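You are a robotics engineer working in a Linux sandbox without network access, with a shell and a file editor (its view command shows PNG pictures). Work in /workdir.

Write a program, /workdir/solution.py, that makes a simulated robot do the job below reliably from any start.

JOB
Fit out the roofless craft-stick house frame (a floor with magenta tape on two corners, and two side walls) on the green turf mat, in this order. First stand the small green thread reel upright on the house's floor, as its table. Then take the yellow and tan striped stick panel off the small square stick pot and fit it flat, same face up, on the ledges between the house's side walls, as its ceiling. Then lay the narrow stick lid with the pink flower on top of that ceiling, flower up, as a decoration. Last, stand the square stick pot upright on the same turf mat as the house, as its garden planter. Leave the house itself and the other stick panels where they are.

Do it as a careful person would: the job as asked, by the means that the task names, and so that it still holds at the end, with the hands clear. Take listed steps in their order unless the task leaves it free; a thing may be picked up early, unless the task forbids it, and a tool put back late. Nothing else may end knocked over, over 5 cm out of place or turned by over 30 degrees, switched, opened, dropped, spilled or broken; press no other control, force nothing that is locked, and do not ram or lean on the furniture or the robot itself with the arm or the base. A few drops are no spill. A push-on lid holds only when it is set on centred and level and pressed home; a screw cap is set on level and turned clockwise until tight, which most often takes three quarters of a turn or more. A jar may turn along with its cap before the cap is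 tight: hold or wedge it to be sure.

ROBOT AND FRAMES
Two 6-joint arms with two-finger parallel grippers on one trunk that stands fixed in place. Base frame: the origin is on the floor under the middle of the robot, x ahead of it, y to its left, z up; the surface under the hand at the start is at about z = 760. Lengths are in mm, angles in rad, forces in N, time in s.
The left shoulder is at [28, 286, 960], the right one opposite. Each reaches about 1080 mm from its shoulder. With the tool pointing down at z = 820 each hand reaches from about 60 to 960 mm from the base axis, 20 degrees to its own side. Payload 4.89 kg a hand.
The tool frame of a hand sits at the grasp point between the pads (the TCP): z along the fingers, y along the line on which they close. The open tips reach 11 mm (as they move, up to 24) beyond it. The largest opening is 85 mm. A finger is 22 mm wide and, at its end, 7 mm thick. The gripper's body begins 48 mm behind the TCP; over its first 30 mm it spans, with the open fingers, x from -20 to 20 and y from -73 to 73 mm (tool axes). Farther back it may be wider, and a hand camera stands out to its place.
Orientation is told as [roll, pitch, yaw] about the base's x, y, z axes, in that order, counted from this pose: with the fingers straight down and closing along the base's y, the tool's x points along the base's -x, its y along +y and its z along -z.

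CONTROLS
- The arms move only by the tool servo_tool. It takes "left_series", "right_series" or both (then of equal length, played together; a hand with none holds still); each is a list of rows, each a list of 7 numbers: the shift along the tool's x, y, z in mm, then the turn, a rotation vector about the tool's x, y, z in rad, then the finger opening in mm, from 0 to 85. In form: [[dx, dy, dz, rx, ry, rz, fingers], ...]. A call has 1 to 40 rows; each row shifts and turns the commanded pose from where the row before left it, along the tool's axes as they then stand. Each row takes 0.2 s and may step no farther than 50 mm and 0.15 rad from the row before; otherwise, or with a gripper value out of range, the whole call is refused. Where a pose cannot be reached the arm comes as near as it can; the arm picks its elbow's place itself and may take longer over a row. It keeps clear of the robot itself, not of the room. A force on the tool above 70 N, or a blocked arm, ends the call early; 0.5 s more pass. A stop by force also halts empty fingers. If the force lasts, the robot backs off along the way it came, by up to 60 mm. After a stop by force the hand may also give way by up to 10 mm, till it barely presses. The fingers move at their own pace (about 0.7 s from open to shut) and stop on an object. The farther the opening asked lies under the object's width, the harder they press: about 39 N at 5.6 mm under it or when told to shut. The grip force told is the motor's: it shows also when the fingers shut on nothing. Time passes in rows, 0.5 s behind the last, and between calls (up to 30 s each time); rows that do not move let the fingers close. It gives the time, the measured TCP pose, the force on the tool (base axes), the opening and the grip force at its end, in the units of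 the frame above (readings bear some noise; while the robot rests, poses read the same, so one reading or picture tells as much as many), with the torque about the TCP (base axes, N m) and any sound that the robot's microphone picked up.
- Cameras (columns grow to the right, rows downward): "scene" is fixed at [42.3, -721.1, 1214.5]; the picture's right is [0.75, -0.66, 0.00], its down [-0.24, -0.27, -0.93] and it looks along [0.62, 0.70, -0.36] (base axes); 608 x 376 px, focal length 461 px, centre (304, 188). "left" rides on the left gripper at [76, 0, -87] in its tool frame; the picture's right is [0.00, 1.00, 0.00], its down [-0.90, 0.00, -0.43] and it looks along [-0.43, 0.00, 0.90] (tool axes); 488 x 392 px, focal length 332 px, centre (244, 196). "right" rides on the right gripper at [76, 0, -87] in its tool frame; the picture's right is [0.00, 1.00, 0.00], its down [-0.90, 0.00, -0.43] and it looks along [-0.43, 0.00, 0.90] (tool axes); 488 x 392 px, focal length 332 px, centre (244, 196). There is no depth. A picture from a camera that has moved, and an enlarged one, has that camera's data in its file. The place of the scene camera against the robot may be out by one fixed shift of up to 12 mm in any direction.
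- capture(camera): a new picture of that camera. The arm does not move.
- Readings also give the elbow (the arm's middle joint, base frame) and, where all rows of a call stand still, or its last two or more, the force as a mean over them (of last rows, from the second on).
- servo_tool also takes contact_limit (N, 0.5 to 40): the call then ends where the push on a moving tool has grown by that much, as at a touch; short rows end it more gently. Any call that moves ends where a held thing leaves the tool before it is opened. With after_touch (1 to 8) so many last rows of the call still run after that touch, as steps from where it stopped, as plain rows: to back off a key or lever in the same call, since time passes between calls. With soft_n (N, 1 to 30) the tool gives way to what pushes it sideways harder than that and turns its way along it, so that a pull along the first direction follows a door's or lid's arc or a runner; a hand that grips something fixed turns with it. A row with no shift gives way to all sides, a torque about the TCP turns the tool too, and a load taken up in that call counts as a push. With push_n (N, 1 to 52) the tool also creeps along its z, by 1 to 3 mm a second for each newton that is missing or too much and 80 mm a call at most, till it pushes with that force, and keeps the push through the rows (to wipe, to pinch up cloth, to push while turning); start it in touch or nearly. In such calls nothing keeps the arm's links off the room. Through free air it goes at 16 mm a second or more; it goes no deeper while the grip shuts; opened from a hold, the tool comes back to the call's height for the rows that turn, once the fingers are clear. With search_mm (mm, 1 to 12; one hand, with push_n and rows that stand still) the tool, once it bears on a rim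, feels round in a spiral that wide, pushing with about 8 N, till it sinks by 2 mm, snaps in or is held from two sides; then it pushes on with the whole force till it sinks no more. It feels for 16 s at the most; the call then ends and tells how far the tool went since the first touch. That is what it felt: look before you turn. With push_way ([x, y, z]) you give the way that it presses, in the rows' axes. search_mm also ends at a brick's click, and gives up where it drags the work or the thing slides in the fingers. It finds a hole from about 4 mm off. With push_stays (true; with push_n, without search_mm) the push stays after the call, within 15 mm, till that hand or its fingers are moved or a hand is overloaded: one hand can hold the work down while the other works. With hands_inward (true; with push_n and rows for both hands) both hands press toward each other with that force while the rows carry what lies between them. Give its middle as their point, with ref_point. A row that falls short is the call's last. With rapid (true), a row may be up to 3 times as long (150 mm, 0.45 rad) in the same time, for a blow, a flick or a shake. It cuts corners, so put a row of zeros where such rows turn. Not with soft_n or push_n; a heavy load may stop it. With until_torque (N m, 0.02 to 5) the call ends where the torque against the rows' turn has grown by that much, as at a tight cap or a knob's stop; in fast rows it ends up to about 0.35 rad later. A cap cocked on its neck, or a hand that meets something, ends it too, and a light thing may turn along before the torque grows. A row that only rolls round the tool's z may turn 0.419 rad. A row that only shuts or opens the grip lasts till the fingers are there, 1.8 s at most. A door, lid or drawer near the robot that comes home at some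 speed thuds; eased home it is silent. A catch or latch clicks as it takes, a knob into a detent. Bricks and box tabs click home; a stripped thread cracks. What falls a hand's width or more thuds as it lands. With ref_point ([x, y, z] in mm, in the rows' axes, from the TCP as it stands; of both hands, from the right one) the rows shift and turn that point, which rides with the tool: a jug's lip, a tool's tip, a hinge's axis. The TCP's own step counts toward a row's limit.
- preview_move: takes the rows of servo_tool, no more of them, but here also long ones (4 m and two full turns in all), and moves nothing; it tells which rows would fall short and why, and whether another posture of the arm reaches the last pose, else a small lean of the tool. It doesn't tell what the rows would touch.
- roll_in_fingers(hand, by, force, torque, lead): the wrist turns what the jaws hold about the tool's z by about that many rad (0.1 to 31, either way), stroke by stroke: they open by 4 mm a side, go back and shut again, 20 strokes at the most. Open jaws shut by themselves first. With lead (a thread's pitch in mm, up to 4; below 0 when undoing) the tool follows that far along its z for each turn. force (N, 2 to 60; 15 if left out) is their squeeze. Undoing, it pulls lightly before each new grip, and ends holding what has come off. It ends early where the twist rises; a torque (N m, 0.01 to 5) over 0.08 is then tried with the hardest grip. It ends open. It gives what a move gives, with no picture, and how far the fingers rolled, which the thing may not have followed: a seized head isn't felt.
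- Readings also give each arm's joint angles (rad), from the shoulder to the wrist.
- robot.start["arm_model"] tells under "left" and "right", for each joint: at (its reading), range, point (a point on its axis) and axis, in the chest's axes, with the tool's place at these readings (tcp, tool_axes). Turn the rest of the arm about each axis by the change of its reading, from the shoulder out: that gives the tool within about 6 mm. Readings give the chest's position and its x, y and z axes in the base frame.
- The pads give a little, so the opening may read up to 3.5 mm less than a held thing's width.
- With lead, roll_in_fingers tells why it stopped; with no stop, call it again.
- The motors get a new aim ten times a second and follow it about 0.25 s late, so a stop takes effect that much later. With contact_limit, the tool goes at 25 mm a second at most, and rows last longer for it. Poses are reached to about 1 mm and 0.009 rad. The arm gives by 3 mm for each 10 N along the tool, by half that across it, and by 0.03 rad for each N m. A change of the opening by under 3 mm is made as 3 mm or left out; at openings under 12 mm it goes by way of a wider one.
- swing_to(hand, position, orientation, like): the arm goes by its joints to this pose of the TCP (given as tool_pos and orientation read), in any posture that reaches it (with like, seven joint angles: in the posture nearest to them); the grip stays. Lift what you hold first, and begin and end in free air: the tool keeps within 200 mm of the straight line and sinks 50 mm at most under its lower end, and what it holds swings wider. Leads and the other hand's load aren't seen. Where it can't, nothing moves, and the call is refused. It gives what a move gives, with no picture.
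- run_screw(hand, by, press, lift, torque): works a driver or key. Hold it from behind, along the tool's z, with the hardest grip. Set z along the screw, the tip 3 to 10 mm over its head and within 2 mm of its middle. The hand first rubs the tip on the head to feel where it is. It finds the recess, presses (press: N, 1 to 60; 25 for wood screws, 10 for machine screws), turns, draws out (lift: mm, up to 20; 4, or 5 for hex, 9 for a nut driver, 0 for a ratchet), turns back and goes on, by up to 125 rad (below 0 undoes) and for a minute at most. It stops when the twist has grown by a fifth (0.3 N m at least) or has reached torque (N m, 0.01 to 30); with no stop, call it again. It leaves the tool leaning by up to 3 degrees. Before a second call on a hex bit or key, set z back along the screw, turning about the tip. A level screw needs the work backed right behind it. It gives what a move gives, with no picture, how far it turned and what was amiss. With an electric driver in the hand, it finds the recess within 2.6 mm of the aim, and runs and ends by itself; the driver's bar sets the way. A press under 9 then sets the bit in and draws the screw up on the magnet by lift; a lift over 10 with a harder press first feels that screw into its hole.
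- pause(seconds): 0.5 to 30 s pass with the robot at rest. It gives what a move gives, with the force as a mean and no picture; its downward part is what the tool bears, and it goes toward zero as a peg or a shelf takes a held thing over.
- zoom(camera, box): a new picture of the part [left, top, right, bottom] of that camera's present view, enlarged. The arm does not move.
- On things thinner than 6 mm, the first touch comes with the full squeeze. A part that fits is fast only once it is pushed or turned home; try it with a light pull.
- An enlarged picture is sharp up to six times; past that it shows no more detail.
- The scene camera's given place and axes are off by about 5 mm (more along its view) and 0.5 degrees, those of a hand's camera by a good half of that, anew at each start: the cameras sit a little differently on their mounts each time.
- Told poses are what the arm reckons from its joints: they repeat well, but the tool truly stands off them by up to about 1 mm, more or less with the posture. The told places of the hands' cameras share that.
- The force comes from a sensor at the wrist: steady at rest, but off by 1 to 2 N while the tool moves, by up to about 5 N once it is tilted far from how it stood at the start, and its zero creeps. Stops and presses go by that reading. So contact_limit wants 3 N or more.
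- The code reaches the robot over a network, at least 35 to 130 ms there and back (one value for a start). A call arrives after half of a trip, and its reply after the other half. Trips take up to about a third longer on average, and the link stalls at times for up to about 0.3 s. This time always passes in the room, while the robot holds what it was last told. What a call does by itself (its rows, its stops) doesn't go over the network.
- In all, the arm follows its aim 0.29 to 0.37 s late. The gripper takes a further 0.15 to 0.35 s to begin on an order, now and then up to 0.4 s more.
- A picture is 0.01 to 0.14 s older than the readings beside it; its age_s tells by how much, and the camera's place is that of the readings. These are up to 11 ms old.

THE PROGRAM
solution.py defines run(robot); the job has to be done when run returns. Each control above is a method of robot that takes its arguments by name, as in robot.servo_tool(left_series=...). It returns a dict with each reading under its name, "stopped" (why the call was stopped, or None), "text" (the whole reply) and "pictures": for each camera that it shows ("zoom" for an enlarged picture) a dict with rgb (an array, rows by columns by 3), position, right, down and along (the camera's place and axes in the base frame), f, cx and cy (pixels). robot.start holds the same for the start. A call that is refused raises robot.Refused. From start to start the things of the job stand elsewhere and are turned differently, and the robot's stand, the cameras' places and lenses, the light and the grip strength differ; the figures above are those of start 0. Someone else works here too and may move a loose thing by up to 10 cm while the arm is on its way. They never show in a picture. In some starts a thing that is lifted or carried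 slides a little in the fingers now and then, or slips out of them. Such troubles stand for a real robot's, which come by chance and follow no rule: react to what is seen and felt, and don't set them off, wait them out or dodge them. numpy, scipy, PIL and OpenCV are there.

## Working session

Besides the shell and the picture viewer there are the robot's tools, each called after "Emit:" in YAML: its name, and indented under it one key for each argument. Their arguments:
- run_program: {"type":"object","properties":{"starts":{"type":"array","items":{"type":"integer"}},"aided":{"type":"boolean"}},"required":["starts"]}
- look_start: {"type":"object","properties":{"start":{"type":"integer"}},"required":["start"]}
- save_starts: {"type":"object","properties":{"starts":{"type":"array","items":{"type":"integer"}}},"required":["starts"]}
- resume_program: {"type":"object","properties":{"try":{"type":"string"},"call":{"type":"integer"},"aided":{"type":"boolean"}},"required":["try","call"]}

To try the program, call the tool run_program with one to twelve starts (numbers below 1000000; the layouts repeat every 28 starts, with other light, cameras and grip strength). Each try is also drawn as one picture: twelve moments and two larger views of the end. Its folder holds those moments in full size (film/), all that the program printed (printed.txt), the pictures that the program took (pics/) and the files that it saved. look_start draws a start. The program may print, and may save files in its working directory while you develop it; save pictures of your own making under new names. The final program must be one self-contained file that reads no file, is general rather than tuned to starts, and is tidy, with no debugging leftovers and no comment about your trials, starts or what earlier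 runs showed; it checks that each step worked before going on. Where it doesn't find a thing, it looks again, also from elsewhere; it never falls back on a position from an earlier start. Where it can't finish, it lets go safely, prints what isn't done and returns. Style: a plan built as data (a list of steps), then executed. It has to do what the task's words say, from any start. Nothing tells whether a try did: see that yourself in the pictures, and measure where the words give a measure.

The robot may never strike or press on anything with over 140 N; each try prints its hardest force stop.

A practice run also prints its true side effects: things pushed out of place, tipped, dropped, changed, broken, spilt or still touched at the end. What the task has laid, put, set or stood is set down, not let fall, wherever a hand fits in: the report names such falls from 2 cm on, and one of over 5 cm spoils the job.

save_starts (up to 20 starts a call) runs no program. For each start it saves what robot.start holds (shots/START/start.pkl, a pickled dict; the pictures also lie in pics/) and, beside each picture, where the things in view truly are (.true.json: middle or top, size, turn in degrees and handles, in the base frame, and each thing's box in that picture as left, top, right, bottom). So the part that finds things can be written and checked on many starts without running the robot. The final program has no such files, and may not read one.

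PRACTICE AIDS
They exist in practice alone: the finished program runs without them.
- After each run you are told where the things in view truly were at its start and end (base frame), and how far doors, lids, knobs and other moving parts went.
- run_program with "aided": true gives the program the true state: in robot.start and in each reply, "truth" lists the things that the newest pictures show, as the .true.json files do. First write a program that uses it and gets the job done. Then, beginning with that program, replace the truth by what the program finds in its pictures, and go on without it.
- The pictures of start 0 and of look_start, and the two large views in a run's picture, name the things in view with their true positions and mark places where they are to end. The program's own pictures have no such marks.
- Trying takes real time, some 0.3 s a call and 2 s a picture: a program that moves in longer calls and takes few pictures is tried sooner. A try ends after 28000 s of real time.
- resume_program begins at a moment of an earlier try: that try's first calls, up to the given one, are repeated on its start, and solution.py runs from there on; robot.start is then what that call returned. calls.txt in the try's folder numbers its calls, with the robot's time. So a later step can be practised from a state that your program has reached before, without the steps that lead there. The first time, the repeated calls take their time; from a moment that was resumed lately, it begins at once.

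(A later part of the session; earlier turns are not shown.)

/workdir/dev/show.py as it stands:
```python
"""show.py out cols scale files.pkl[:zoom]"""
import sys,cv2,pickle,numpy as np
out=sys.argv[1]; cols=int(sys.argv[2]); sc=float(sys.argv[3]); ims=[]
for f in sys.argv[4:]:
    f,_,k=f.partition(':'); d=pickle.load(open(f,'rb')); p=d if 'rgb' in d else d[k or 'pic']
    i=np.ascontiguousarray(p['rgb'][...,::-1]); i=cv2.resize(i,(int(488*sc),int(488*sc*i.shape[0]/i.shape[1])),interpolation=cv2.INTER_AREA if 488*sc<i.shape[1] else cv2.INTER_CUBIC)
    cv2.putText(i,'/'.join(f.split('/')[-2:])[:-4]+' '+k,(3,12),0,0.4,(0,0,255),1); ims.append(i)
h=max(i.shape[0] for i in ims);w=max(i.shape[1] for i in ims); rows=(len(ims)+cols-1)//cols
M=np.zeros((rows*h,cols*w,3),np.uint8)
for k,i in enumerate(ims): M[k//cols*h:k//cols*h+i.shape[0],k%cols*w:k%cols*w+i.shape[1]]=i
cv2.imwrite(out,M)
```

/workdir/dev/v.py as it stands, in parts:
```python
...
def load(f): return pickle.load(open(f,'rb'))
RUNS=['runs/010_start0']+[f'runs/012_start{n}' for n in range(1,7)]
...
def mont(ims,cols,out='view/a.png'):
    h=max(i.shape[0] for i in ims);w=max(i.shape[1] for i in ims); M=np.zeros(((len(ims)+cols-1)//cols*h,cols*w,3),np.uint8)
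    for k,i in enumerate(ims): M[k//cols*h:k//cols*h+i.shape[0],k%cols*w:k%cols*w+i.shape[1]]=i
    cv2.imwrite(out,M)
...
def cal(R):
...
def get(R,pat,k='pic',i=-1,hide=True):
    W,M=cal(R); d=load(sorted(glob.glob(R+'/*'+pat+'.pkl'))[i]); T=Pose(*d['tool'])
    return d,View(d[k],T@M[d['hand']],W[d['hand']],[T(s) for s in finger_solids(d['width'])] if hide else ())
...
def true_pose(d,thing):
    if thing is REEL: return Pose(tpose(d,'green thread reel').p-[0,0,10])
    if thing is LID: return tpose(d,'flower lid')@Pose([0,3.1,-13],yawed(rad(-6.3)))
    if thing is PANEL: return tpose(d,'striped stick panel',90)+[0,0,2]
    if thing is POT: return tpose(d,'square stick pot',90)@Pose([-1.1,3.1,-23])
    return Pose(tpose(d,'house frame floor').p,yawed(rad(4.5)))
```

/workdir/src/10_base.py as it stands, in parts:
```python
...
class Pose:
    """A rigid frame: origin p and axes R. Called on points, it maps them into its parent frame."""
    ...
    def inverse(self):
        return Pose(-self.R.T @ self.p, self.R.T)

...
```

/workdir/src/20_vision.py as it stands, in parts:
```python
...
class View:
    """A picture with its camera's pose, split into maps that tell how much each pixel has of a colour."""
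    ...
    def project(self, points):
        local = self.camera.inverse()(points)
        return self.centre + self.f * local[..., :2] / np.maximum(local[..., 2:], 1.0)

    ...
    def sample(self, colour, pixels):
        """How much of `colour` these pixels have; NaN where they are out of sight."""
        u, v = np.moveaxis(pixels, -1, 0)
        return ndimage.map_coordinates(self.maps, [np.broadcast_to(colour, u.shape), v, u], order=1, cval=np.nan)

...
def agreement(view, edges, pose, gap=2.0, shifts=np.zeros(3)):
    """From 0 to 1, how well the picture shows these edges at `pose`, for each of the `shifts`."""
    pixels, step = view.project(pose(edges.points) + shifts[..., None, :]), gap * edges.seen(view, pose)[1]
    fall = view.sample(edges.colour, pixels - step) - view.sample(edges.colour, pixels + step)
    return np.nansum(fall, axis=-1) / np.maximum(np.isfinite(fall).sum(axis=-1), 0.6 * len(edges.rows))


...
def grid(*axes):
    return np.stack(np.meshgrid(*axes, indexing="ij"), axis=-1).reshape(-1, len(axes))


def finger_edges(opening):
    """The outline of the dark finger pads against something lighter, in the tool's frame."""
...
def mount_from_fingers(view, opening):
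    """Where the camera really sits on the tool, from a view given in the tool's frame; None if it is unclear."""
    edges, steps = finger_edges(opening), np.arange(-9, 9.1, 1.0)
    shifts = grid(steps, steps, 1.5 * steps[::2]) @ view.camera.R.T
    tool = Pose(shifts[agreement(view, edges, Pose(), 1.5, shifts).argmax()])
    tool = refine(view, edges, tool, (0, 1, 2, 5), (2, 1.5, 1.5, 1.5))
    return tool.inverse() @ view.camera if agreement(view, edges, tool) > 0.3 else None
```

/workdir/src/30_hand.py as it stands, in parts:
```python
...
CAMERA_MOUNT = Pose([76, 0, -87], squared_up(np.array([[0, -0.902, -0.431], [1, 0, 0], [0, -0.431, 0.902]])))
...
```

View /workdir/start0/pics/000_scene.png

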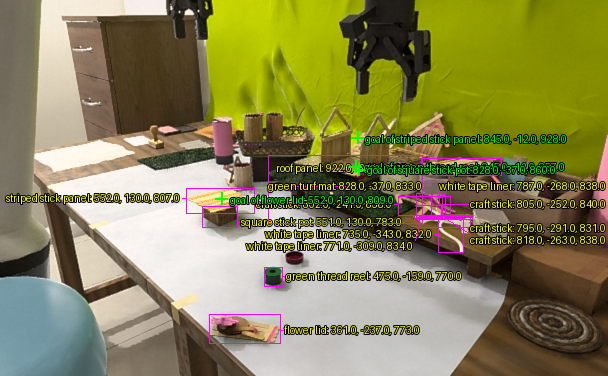

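```bash
cd /workdir && mkdir -p view && ls runs/012_start3 && R=runs/012_start3 && python dev/show.py view/a.png 4 0.9 $R/*_over.pkl $R/*house_far.pkl $R/*_house.pkl $R/*reel_pre.pkl $R/*reel_front.pkl $R/*reel_done.pkl $R/*_panel.pkl $R/*panel_pre.pkl $R/*panel_front.pkl $R/*obs_hover.pkl $R/*obs_done.pkl $R/*lid_front.pkl $R/*_mat.pkl $R/*pot_front.pkl; cat dev/tab.py; python dev/tab.py | head -40; nproc
```

```text
01_over.pkl
02_over.pkl
03_house_far.pkl
04_house.pkl
05_reel_near.pkl
06_reel_pre.pkl
07_reel_held.pkl
08_reel_held.pkl
09_reel_front.pkl
10_reel_in.pkl
11_reel_done.pkl
12_panel.pkl
13_panel_pre.pkl
14_panel_held.pkl
15_obs_house.pkl
16_panel_front.pkl
17_obs_hover.pkl
18_obs_done.pkl
19_lid_near.pkl
20_lid_pre.pkl
21_lid_held.pkl
22_lid_held.pkl
23_lid_front.pkl
24_lid_in.pkl
25_lid_done.pkl
26_pot.pkl
27_pot2.pkl
28_mat.pkl
29_pot_pre.pkl
30_pot_pre.pkl
31_pot_held.pkl
32_pot_front.pkl
33_pot_done.pkl
calls.txt
film
film.png
log.txt
pics
printed.txt
solution.py
import json,pickle
for s in range(28):
    t=json.load(open(f'shots/{s}/pics/000_scene.true.json'))['things']
    d=pickle.load(open(f'shots/{s}/start.pkl','rb'))
    print(s,'L',d['left_tool_pos'],'R',d['right_tool_pos'],'chest',d['chest position'], 'scene',d['pictures']['scene']['position'])
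    for o in t:
        if o['name'] in('green thread reel','house frame floor','striped stick panel','house frame ledges','flower lid','square stick pot','green turf mat'):
            print('    ',o['name'],o.get('centre',o.get('top')),o['size'],o['yaw'],o.get('tilt'),o.get('foot_top_z'))
0 L [534.9, 167.4, 1167.4] R [640.8, -254.0, 1088.0] chest [0.0, -0.2, 960.0] scene [  42.3 -721.1 1214.5]
     green thread reel [475.0, -159.0, 770.0] [32.0, 32.0, 20.0] 108.0 0 [760.0, 780.0]
     house frame floor [845.0, -12.0, 857.0] [100.0, 104.0] -86.0 None None
     striped stick panel [552.0, 130.0, 807.0] [110.0, 114.0, 4.0] -90.0 2 [803.0, 811.0]
     house frame ledges [845.0, -12.0, 928.0] [113.0, 120.0] -86.0 None None
     flower lid [361.0, -237.0, 773.0] [104.0, 54.0, 26.0] 131.0 0 [760.0, 786.0]
     square stick pot [551.0, 130.0, 783.0] [79.0, 58.0, 46.0] -90.0 0 [760.0, 806.0]
     green turf mat [828.0, -37.0, 833.0] [387.0, 283.0, 7.0] -90.0 0 [830.0, 837.0]
1 L [615.2, 362.3, 1082.2] R [533.2, -172.8, 1112.3] chest [0.1, -0.0, 960.1] scene [ 198.9 -716.9 1279.5]
     green thread reel [594.0, 3.0, 770.0] [32.0, 32.0, 20.0] -73.0 0 [760.0, 780.0]
     house frame floor [895.0, 38.0, 857.0] [100.0, 104.0] -86.0 None None
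     striped stick panel [602.0, 180.0, 807.0] [110.0, 114.0, 4.0] -90.0 2 [803.0, 811.0]
     house frame ledges [895.0, 38.0, 928.0] [113.0, 120.0] -86.0 None None
     flower lid [481.0, -343.0, 773.0] [104.0, 54.0, 26.0] 27.0 0 [760.0, 786.0]
     square stick pot [601.0, 180.0, 783.0] [79.0, 58.0, 46.0] -90.0 0 [760.0, 806.0]
     green turf mat [878.0, 13.0, 833.0] [387.0, 283.0, 7.0] -90.0 0 [830.0, 837.0]
2 L [529.9, 346.8, 1080.7] R [543.8, -135.6, 1128.2] chest [0.3, 0.1, 960.0] scene [ 137.   717.4 1119.6]
     green thread reel [534.0, 214.0, 770.0] [32.0, 32.0, 20.0] -7.0 0 [760.0, 780.0]
     house frame floor [945.0, 38.0, 857.0] [100.0, 104.0] -86.0 None None
     striped stick panel [652.0, 180.0, 807.0] [110.0, 114.0, 4.0] -90.0 2 [803.0, 811.0]
     house frame ledges [945.0, 38.0, 928.0] [113.0, 120.0] -86.0 None None
     flower lid [629.0, -315.0, 773.0] [104.0, 54.0, 26.0] -160.0 0 [760.0, 786.0]
     square stick pot [651.0, 180.0, 783.0] [79.0, 58.0, 46.0] -90.0 0 [760.0, 806.0]
     green turf mat [928.0, 13.0, 833.0] [387.0, 283.0, 7.0] -90.0 0 [830.0, 837.0]
3 L [624.1, 280.1, 1094.7] R [619.7, -239.2, 1076.4] chest [-0.1, 0.0, 960.1] scene [  72.2  575.2 1106.3]
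     green thread reel [630.0, -132.0, 770.0] [32.0, 32.0, 20.0] 153.0 0 [760.0, 780.0]
     house frame floor [895.0, 38.0, 857.0] [100.0, 104.0] -86.0 None None
     striped stick panel [602.0, 180.0, 807.0] [110.0, 114.0, 4.0] -90.0 2 [803.0, 811.0]
     house frame ledges [895.0, 38.0, 928.0] [113.0, 120.0] -86.0 None None
     flower lid [446.0, -347.0, 773.0] [104.0, 54.0, 26.0] -130.0 0 [760.0, 786.0]
     square stick pot [601.0, 180.0, 783.0] [79.0, 58.0, 46.0] -90.0 0 [760.0, 806.0]
     green turf mat [878.0, 13.0, 833.0] [387.0, 283.0, 7.0] -90.0 0 [830.0, 837.0]
4 L [557.8, 303.7, 1086.2] R [469.5, -70.7, 1146.2] chest [-0.1, 0.0, 959.9] scene [  76.7 -707.9 1101.9]
     green thread reel [446.0, 259.0, 770.0] [32.0, 32.0, 20.0] 94.0 0 [760.0, 780.0]
     house frame floor [845.0, 88.0, 857.0] [100.0, 104.0] -85.0 None None
     striped stick panel [552.0, 230.0, 807.0] [110.0, 114.0, 4.0] -90.0 2 [803.0, 811.0]
     house frame ledges [845.0, 88.0, 928.0] [113.0, 120.0] -85.0 None None
     flower lid [427.0, -227.0, 773.0] [104.0, 54.0, 26.0] 162.0 0 [760.0, 786.0]
     square stick pot [551.0, 230.0, 783.0] [79.0, 58.0, 46.0] -90.0 0 [760.0, 806.0]
     green turf mat [828.0, 63.0, 833.0] [387.0, 283.0, 7.0] -90.0 0 [830.0, 837.0]
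2Traceback (most recent call last):
  File "/workdir/dev/tab.py", line 8, in <module>
    print('    ',o['name'],o.get('centre',o.get('top')),o['size'],o['yaw'],o.get('tilt'),o.get('foot_top_z'))
    ~~~~~^^^^^^^^^^^^^^^^^^^^^^^^^^^^^^^^^^^^^^^^^^^^^^^^^^^^^^^^^^^^^^^^^^^^^^^^^^^^^^^^^^^^^^^^^^^^^^^^^^^^
BrokenPipeError: [Errno 32] Broken pipe
```

View /workdir/view/a.png

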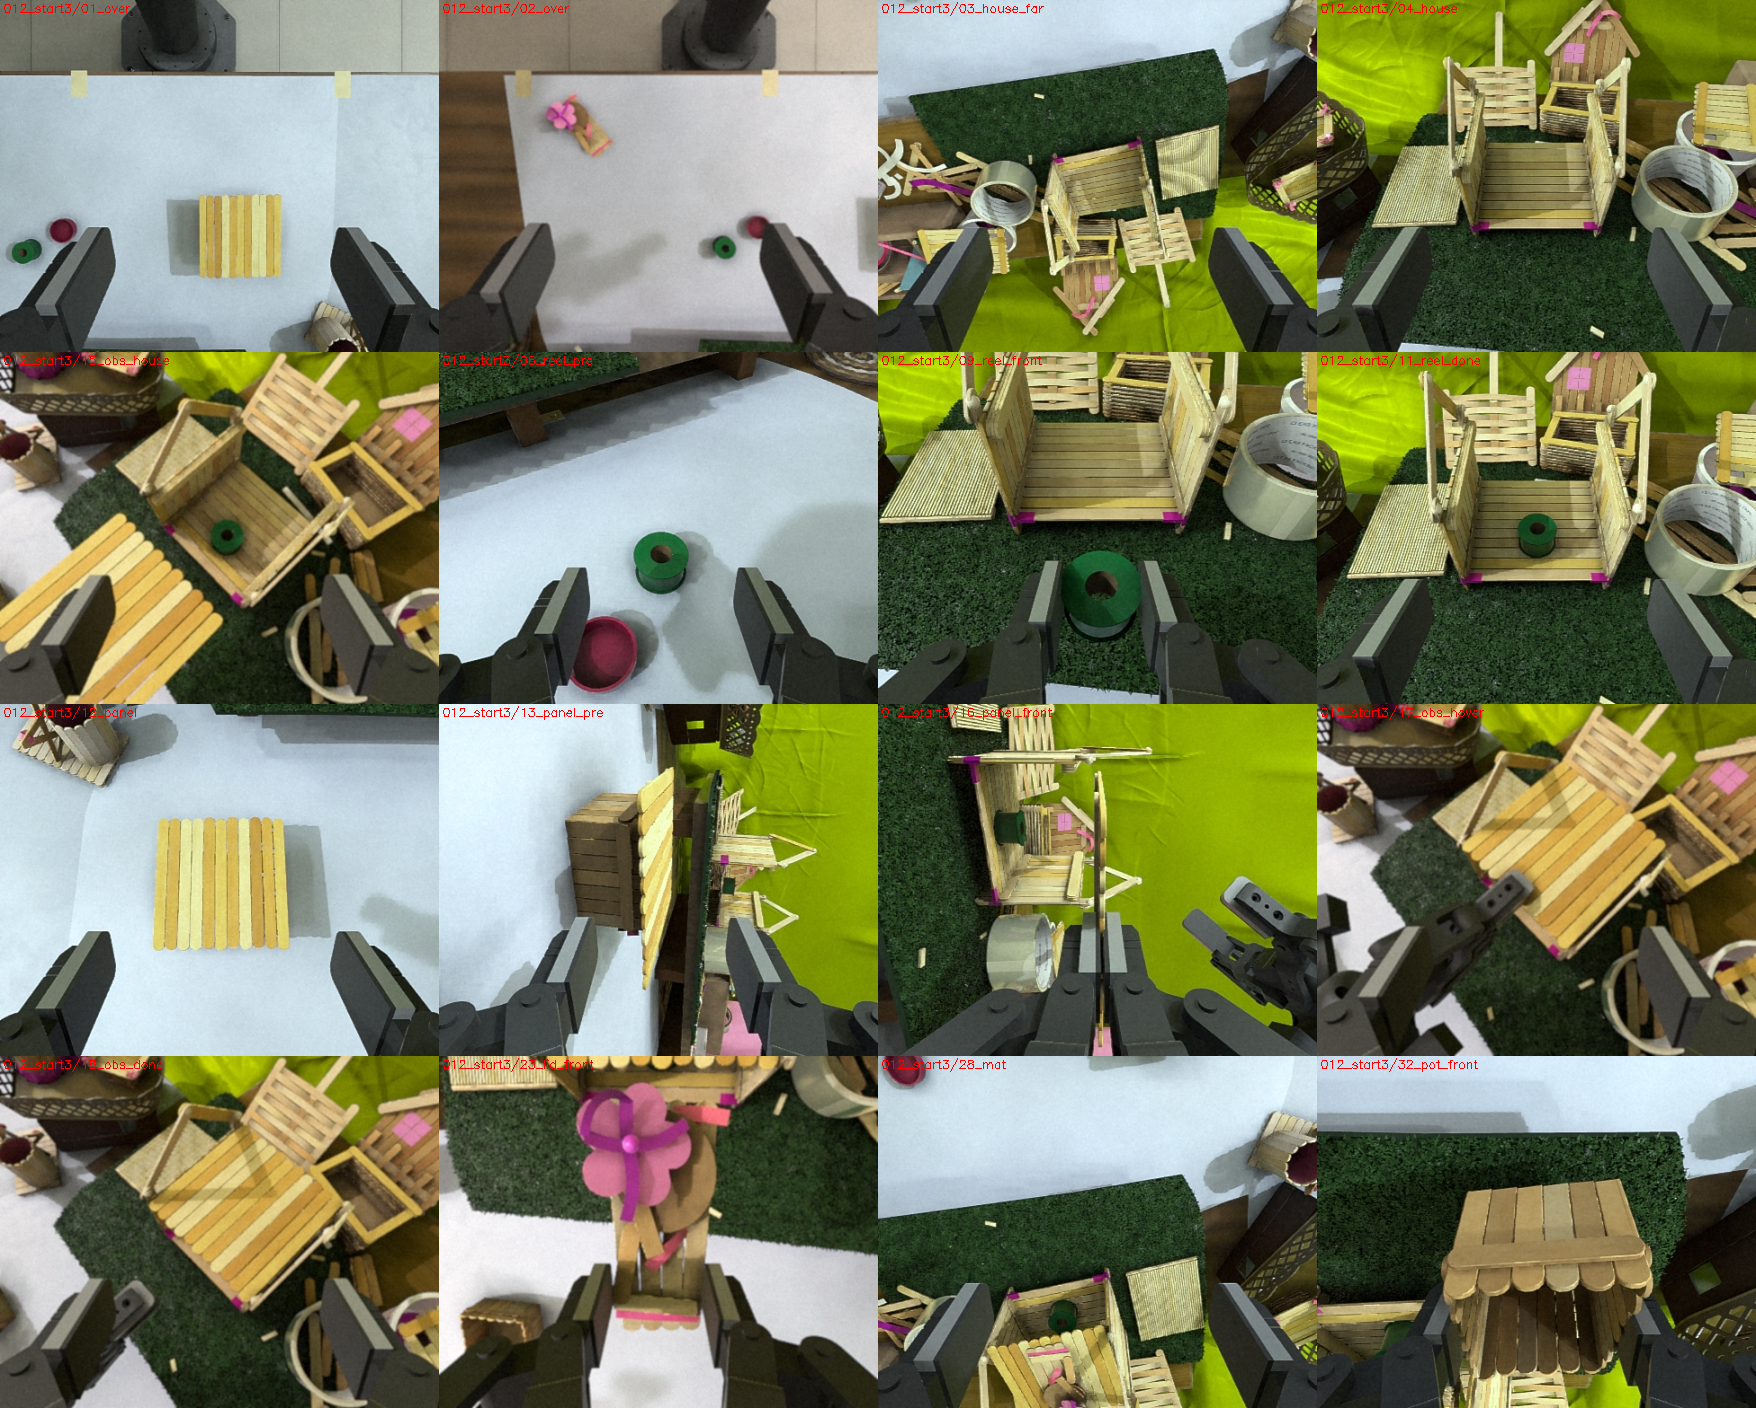

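```bash
cd /workdir && cat runs/012_start3/log.txt; cat runs/012_start3/printed.txt | head -30; python - <<'E'
import json
for s in range(28):
    t={o['name']:o for o in json.load(open(f'shots/{s}/pics/000_scene.true.json'))['things']}
    g=lambda n:(t[n].get('centre',t[n].get('top'))[:2],t[n]['yaw']) if n in t else None
    print(s,'reel',g('green thread reel'),'lid',g('flower lid'),'panel',g('striped stick panel'),'mat',g('green turf mat'))
E
```

```text
other posture [ 480. -480. 1050.]
reel left -29.999999999999996 15.935904358468399
  22.4 near            reel [ 630. -132.  770.] 153.0 0 in tool [-1.029e+02  1.000e-01  1.126e+02] w 85.1
  23.8 pre             reel [ 630. -132.  770.] 153.0 0 in tool [-22.9   0.2  72.5] w 60.5
  29.0 lifted          reel [ 614. -123.  789.] 153.0 0 in tool [-4.5  0.4 17.9] w 32.0
  30.4 up              reel [ 631. -132.  901.] 153.0 0 in tool [-4.4 -0.2 18.4] w 32.0
  32.4 front           reel [765.  28. 897.] -173.0 0 in tool [-5.1 -0.1 18.1] w 32.0
  34.9 in              reel [875.  36. 875.] -173.0 0 in tool [-5.1 -0.4 18.4] w 32.0
  41.9 done            reel [875.  36. 867.] -173.0 0 in tool [-39.7  -0.3 141.3] w 85.1
  45.0 look           panel [602. 180. 807.] -90.0 2 in tool [-3.62e+01  1.00e-01  1.48e+02] w 85.1
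  51.1 pre            panel [602. 180. 807.] -90.0 2 in tool [-0.6 -1.1 99.8] w 54.4
  56.6 lifted         panel [603. 180. 844.] -90.0 12 in tool [-0.3 -0.8 65.6] w 2.0
observer 50 72 [0.20560937 0.63038147 0.         1.32899504 2.60072901 1.13050781
 2.62274211]
  60.0 front          panel [760.  27. 944.] -86.0 0 in tool [-0.6 -1.  65.3] w 2.0
  69.8 hover          panel [894.  37. 944.] -86.0 0 in tool [-0.1 -1.4 64.7] w 2.0
  76.4 done           panel [894.  37. 930.] -86.0 0 in tool [ -0.2  -0.9 124.6] w 14.0
lid 75 [ 0.01544406  0.1175973   0.          2.13510116  2.06752188  1.75687718
 -0.77901321]
  93.2 near           r lid [ 446. -347.  773.] -130.0 0 in tool [  0.9   0.7 113.7] w 85.1
  94.5 pre            r lid [ 446. -347.  773.] -130.0 0 in tool [20.8 -0.4 41.3] w 52.4
 105.0 closed         r lid [ 443. -346.  773.] -127.0 0 in tool [28.3  2.7 19.5] w 40.9
 106.2 lifted         r lid [ 443. -346.  796.] -127.0 0 in tool [28.4  2.6 19.4] w 40.9
 108.0 up             r lid [ 442. -346.  971.] -127.0 0 in tool [28.5  3.3 19.8] w 40.9
 112.6 front          r lid [767.  25. 972.] 12.0 0 in tool [28.3  3.4 19.4] w 40.9
 115.2 in             r lid [897.  34. 957.] 11.0 0 in tool [28.6  3.6 19.1] w 40.9
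 121.9 done           r lid [897.  34. 945.] 12.0 0 in tool [ 54.7   3.5 113.5] w 85.1
other posture [ 480. -480. 1050.]
 138.0 look           k pot [601. 180. 783.] -90.0 0 in tool [-23.5   0.2 120.3] w 85.1
[ 0.03323325  0.38500742  0.          1.93867493  2.33645811  1.22154238
 -1.53474735]
 149.5 pre            k pot [585. 231. 783.] -89.0 0 in tool [ 67.8 -16.7  51.4] w 85.1
[-0.06337822  0.32465725  0.          2.01937903  2.326985    1.22212808
 -1.61951892]
 152.8 pre            k pot [585. 231. 783.] -89.0 0 in tool [20.3 -0.8 68.9] w 85.1
 158.8 lifted         k pot [586. 230. 808.] -89.0 0 in tool [-0.2  0.9 18. ] w 56.0
 163.2 front          k pot [784. 125. 885.] 0.0 0 in tool [-0.8  0.3 17.3] w 56.0
 172.6 done           k pot [784. 125. 860.] 0.0 0 in tool [  0.6   0.3 140.9] w 84.8
0 reel ([475.0, -159.0], 108.0) lid ([361.0, -237.0], 131.0) panel ([552.0, 130.0], -90.0) mat ([828.0, -37.0], -90.0)
1 reel ([594.0, 3.0], -73.0) lid ([481.0, -343.0], 27.0) panel ([602.0, 180.0], -90.0) mat ([878.0, 13.0], -90.0)
2 reel ([534.0, 214.0], -7.0) lid ([629.0, -315.0], -160.0) panel ([652.0, 180.0], -90.0) mat ([928.0, 13.0], -90.0)
3 reel ([630.0, -132.0], 153.0) lid ([446.0, -347.0], -130.0) panel ([602.0, 180.0], -90.0) mat ([878.0, 13.0], -90.0)
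4 reel ([446.0, 259.0], 94.0) lid ([427.0, -227.0], 162.0) panel ([552.0, 230.0], -90.0) mat ([828.0, 63.0], -90.0)
5 reel ([570.0, -88.0], 56.0) lid ([552.0, -316.0], 92.0) panel ([652.0, 180.0], -90.0) mat ([928.0, 13.0], -90.0)
6 reel ([345.0, 65.0], -166.0) lid ([463.0, -10.0], -44.0) panel ([552.0, 180.0], -90.0) mat ([828.0, 13.0], -90.0)
7 reel ([412.0, -101.0], -96.0) lid ([615.0, -239.0], 28.0) panel ([602.0, 180.0], -90.0) mat ([878.0, 13.0], -90.0)
8 reel ([453.0, 46.0], -178.0) lid ([535.0, -340.0], 37.0) panel ([552.0, 180.0], -90.0) mat ([828.0, 13.0], -90.0)
9 reel ([405.0, -43.0], -43.0) lid ([568.0, -273.0], 143.0) panel ([602.0, 180.0], -90.0) mat ([878.0, 13.0], -90.0)
10 reel ([477.0, -83.0], 178.0) lid ([563.0, -141.0], -113.0) panel ([652.0, 180.0], -90.0) mat ([928.0, 13.0], -90.0)
11 reel ([491.0, -88.0], 145.0) lid ([672.0, -294.0], 171.0) panel ([652.0, 180.0], -90.0) mat ([928.0, 13.0], -90.0)
12 reel ([662.0, -185.0], -58.0) lid ([582.0, -328.0], 48.0) panel ([652.0, 130.0], -90.0) mat ([928.0, -37.0], -90.0)
13 reel ([451.0, 147.0], 82.0) lid ([498.0, -361.0], 44.0) panel ([602.0, 180.0], -90.0) mat ([878.0, 13.0], -90.0)
14 reel ([485.0, 240.0], -4.0) lid ([418.0, -330.0], -162.0) panel ([602.0, 180.0], -90.0) mat ([878.0, 13.0], -90.0)
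15 reel ([483.0, 57.0], -179.0) lid ([448.0, -264.0], -72.0) panel ([552.0, 180.0], -90.0) mat ([828.0, 13.0], -90.0)
16 reel ([494.0, 170.0], -147.0) lid ([603.0, -365.0], 87.0) panel ([602.0, 180.0], -90.0) mat ([878.0, 13.0], -90.0)
17 reel ([554.0, -36.0], 3.0) lid ([614.0, -320.0], -43.0) panel ([652.0, 230.0], -90.0) mat ([928.0, 63.0], -90.0)
18 reel ([519.0, -135.0], 72.0) lid ([564.0, -257.0], -93.0) panel ([602.0, 130.0], -90.0) mat ([878.0, -37.0], -90.0)
19 reel ([530.0, 233.0], 8.0) lid ([536.0, -271.0], -41.0) panel ([602.0, 180.0], -90.0) mat ([878.0, 13.0], -90.0)
20 reel ([499.0, -70.0], 71.0) lid ([595.0, -340.0], 124.0) panel ([602.0, 180.0], -90.0) mat ([878.0, 13.0], -90.0)
21 reel ([527.0, 178.0], 97.0) lid ([469.0, -35.0], -48.0) panel ([602.0, 180.0], -90.0) mat ([878.0, 13.0], -90.0)
22 reel ([491.0, 132.0], -33.0) lid ([498.0, -125.0], 97.0) panel ([602.0, 180.0], -90.0) mat ([878.0, 13.0], -90.0)
23 reel ([634.0, -46.0], -105.0) lid ([511.0, -134.0], 135.0) panel ([652.0, 130.0], -90.0) mat ([928.0, -37.0], -90.0)
24 reel ([624.0, 214.0], 128.0) lid ([399.0, -264.0], -180.0) panel ([602.0, 130.0], -90.0) mat ([878.0, -37.0], -90.0)
25 reel ([415.0, 120.0], -34.0) lid ([398.0, -41.0], 63.0) panel ([552.0, 230.0], -90.0) mat ([828.0, 63.0], -90.0)
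26 reel ([548.0, 12.0], 161.0) lid ([485.0, -376.0], -122.0) panel ([602.0, 180.0], -90.0) mat ([878.0, 13.0], -90.0)
27 reel ([431.0, 25.0], 13.0) lid ([564.0, -404.0], 144.0) panel ([602.0, 180.0], -90.0) mat ([878.0, 13.0], -90.0)
```

```bash
cd /workdir && cat > dev/g1.py <<'E'
exec(open('/workdir/dev/v.py').read())
ims=[]
for R in RUNS:
    W,M=cal(R)
    pts=grid(np.arange(900,250,-4.),np.arange(550,-550,-4.),[760])
    vs=[get(R,p)[1] for p in('01_over','02_over')]
    s=np.array([v.sample(PAPER,v.project(pts)) for v in vs])
    m=np.nan_to_num(np.fmin(s[0],s[1]),nan=.5).reshape(-1,275)
    ims.append(cv2.resize(np.dstack([m*255]*3).astype(np.uint8),None,fx=1.6,fy=1.6))
    d,v=get(R,'_mat'); H=true_pose(d,None)
    pts=H(grid(np.arange(50,-210,-1.),np.arange(220,-220,-1.),[-20]))
    m=np.nan_to_num(v.sample(TURF,v.project(pts)),nan=.5).reshape(-1,440)
    ims.append(np.dstack([m*255]*3).astype(np.uint8))
    out=[]
    for p in('01_over','02_over','reel_near','reel_pre','_panel','lid_near','lid_pre','_pot','pot2'):
        d=load(sorted(glob.glob(R+'/*'+p+'.pkl'))[-1]); h=d['hand']; v=View(d['pic'],CAMERA_MOUNT,W[h]); m=mount_from_fingers(v,d['width'])
        out.append(f"{p}:None" if m is None else f"{p}:{agreement(v,finger_edges(d['width']),CAMERA_MOUNT@m.inverse()):.2f}/{np.linalg.norm((m([0,0,200])-M[h]([0,0,200]))):.1f}")
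    print(R[-6:],*out)
    st=pickle.load(open('shots/'+R[-1]+'/start.pkl','rb'))
    def cam(p): return Pose(p['position'],np.array([p['right'],p['down'],p['along']]).T)
    a=[]
    for f in sorted(glob.glob(R+'/*.pkl')):
        d=load(f)
        if d['hand']=='left': a.append((Pose(*d['tool']).inverse()@cam(d['pic']))([0,0,200]))
    print('   settle',np.abs(np.array(a)-np.median(a,0)).max(1).round(1))
mont(ims,4)
E
python dev/g1.py; python - <<'E'
import pickle
d=pickle.load(open('/workdir/runs/012_start3/33_pot_done.pkl','rb'))
for k,o in d['truth'].items(): print(k,o.get('centre',o.get('top')),o.get('size'),o.get('foot_top_z'))
E
```

```text
start0 01_over:0.66/0.3 02_over:0.61/0.1 reel_near:0.51/0.1 reel_pre:0.45/0.1 _panel:0.75/0.4 lid_near:0.69/0.0 lid_pre:0.51/0.3 _pot:0.69/0.0 pot2:0.59/0.2
   settle [1.2 1.6 0.3 0.8 0.4 0.6 1.  0.7 0.9 1.2 0.4 0.4 0.4 0.5 1.4 1.6 1.  1.1 1.4 1.7 1.5 1.3 1.5 1.4]
start1 01_over:0.67/0.1 02_over:0.61/0.4 reel_near:0.44/0.1 reel_pre:0.63/0.1 _panel:0.74/0.1 lid_near:0.35/1.0 lid_pre:0.39/0.6 _pot:0.74/0.0 pot2:0.60/0.3
   settle [2.5 2.5 0.7 0.7 0.8 0.6 0.9 0.7 0.8 0.7 0.8 1.3 1.4 1.3 2.5 2.1 2.1 1.9 1.8 2.6 2.3]
start2 01_over:0.79/0.3 02_over:0.66/0.1 reel_near:0.68/0.4 reel_pre:0.62/0.5 _panel:0.78/0.1 lid_near:0.77/0.0 lid_pre:0.49/1.1 _pot:0.72/0.0 pot2:0.55/0.3
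   settle [2.3 2.3 0.9 0.7 0.7 0.9 0.5 0.6 1.  0.6 1.2 0.7 0.6 0.8 1.9 1.7 1.8 2.5 2.  2.4 2.1 2.1 2.5 2.4]
start3 01_over:0.74/0.1 02_over:0.62/0.2 reel_near:0.74/0.2 reel_pre:0.48/0.7 _panel:0.76/0.2 lid_near:0.78/0.0 lid_pre:0.53/0.5 _pot:0.70/0.1 pot2:0.58/0.2
   settle [1.6 1.4 0.6 1.  0.8 1.2 1.4 0.6 0.7 0.8 0.9 1.3 1.  1.2 1.5 1.5 1.4 1.2 0.8 1.  1.7 1.3]
start4 01_over:0.63/0.1 02_over:0.47/5.5 reel_near:0.65/0.5 reel_pre:0.61/0.2 _panel:0.71/0.3 lid_near:0.68/0.0 lid_pre:0.43/0.2 _pot:0.74/0.0 pot2:0.59/0.3
   settle [1.7 1.5 0.5 0.8 0.5 0.5 0.6 0.6 0.6 0.8 1.1 0.7 0.7 1.  1.5 1.3 1.4 1.3 1.6 1.4 1.4]
start5 01_over:0.78/0.6 02_over:0.68/0.0 reel_near:0.71/0.5 reel_pre:0.54/0.5 _panel:0.76/0.5 lid_near:0.66/0.0 lid_pre:0.49/0.4 _pot:0.70/0.0 pot2:0.53/0.2
   settle [1.3 1.3 0.8 0.8 0.9 1.1 0.6 0.5 0.6 0.8 0.6 0.9 1.  0.6 1.  1.6 1.4 1.6 1.1 1.3 1.3]
start6 01_over:0.57/0.0 02_over:0.64/0.3 reel_near:0.59/0.7 reel_pre:0.51/2.7 _panel:0.77/0.5 lid_near:0.69/0.0 lid_pre:0.47/1.1 _pot:0.72/0.0 pot2:0.54/0.2
   settle [1.1 1.1 1.  0.6 0.7 0.9 1.  0.8 0.7 1.1 0.8 1.1 1.  1.2 1.2 0.9 1.2 0.9 0.8 1.2 1.1]
green thread reel [875.0, 36.0, 867.0] [32.0, 32.0, 20.0] [857.0, 877.0]
house frame floor [895.0, 38.0, 857.0] [100.0, 104.0] None
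striped stick panel [894.0, 37.0, 930.0] [110.0, 114.0, 4.0] [928.0, 932.0]
house frame ledges [895.0, 38.0, 928.0] [113.0, 120.0] None
flower lid [897.0, 34.0, 945.0] [104.0, 54.0, 26.0] [932.0, 958.0]
top of the striped panel [894.0, 37.0, 932.0] [100.0, 100.0] None
square stick pot [784.0, 125.0, 860.0] [79.0, 58.0, 46.0] [837.0, 883.0]
green turf mat [878.0, 13.0, 833.0] [387.0, 283.0, 7.0] [830.0, 837.0]
roof panel [972.0, -191.0, 895.0] [121.0, 121.0, 4.0] [881.0, 910.0]
white tape liner [968.0, 5.0, 837.0] None None
craft stick [885.0, -88.0, 838.0] [113.0, 10.0, 2.0] [837.0, 839.0]
bead box lid [856.0, -331.0, 857.0] None None
maroon bottle cap [600.0, -80.0, 766.0] [36.0, 34.0, 12.0] [760.0, 772.0]
wood chip [850.0, -60.0, 838.0] [15.0, 4.0, 2.0] [837.0, 839.0]
stick house frame [895.0, 38.0, 915.0] [129.0, 120.0, 156.0] [837.0, 993.0]
skewer panel [897.0, 157.0, 840.0] [88.0, 107.0, 7.0] [837.0, 844.0]
wide tape roll [885.0, -103.0, 865.0] [84.0, 82.0, 46.0] [837.0, 892.0]
pen stand with a star [759.0, 342.0, 802.0] [110.0, 83.0, 84.0] [760.0, 844.0]
tape board [550.0, -690.0, 761.0] [110.0, 80.0, 3.0] [760.0, 763.0]
olive lattice basket [890.0, 345.0, 857.0] [181.0, 220.0, 46.0] [834.0, 880.0]
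round jute trivet [762.0, -492.0, 763.0] [132.0, 132.0, 7.0] [760.0, 767.0]
small brown stand [894.0, 337.0, 797.0] [120.0, 156.0, 74.0] [760.0, 834.0]
clear bead box [856.0, -331.0, 842.0] [60.0, 51.0, 25.0] [830.0, 855.0]
stick stand with bows [935.0, 312.0, 896.0] [93.0, 89.0, 117.0] [837.0, 954.0]
```

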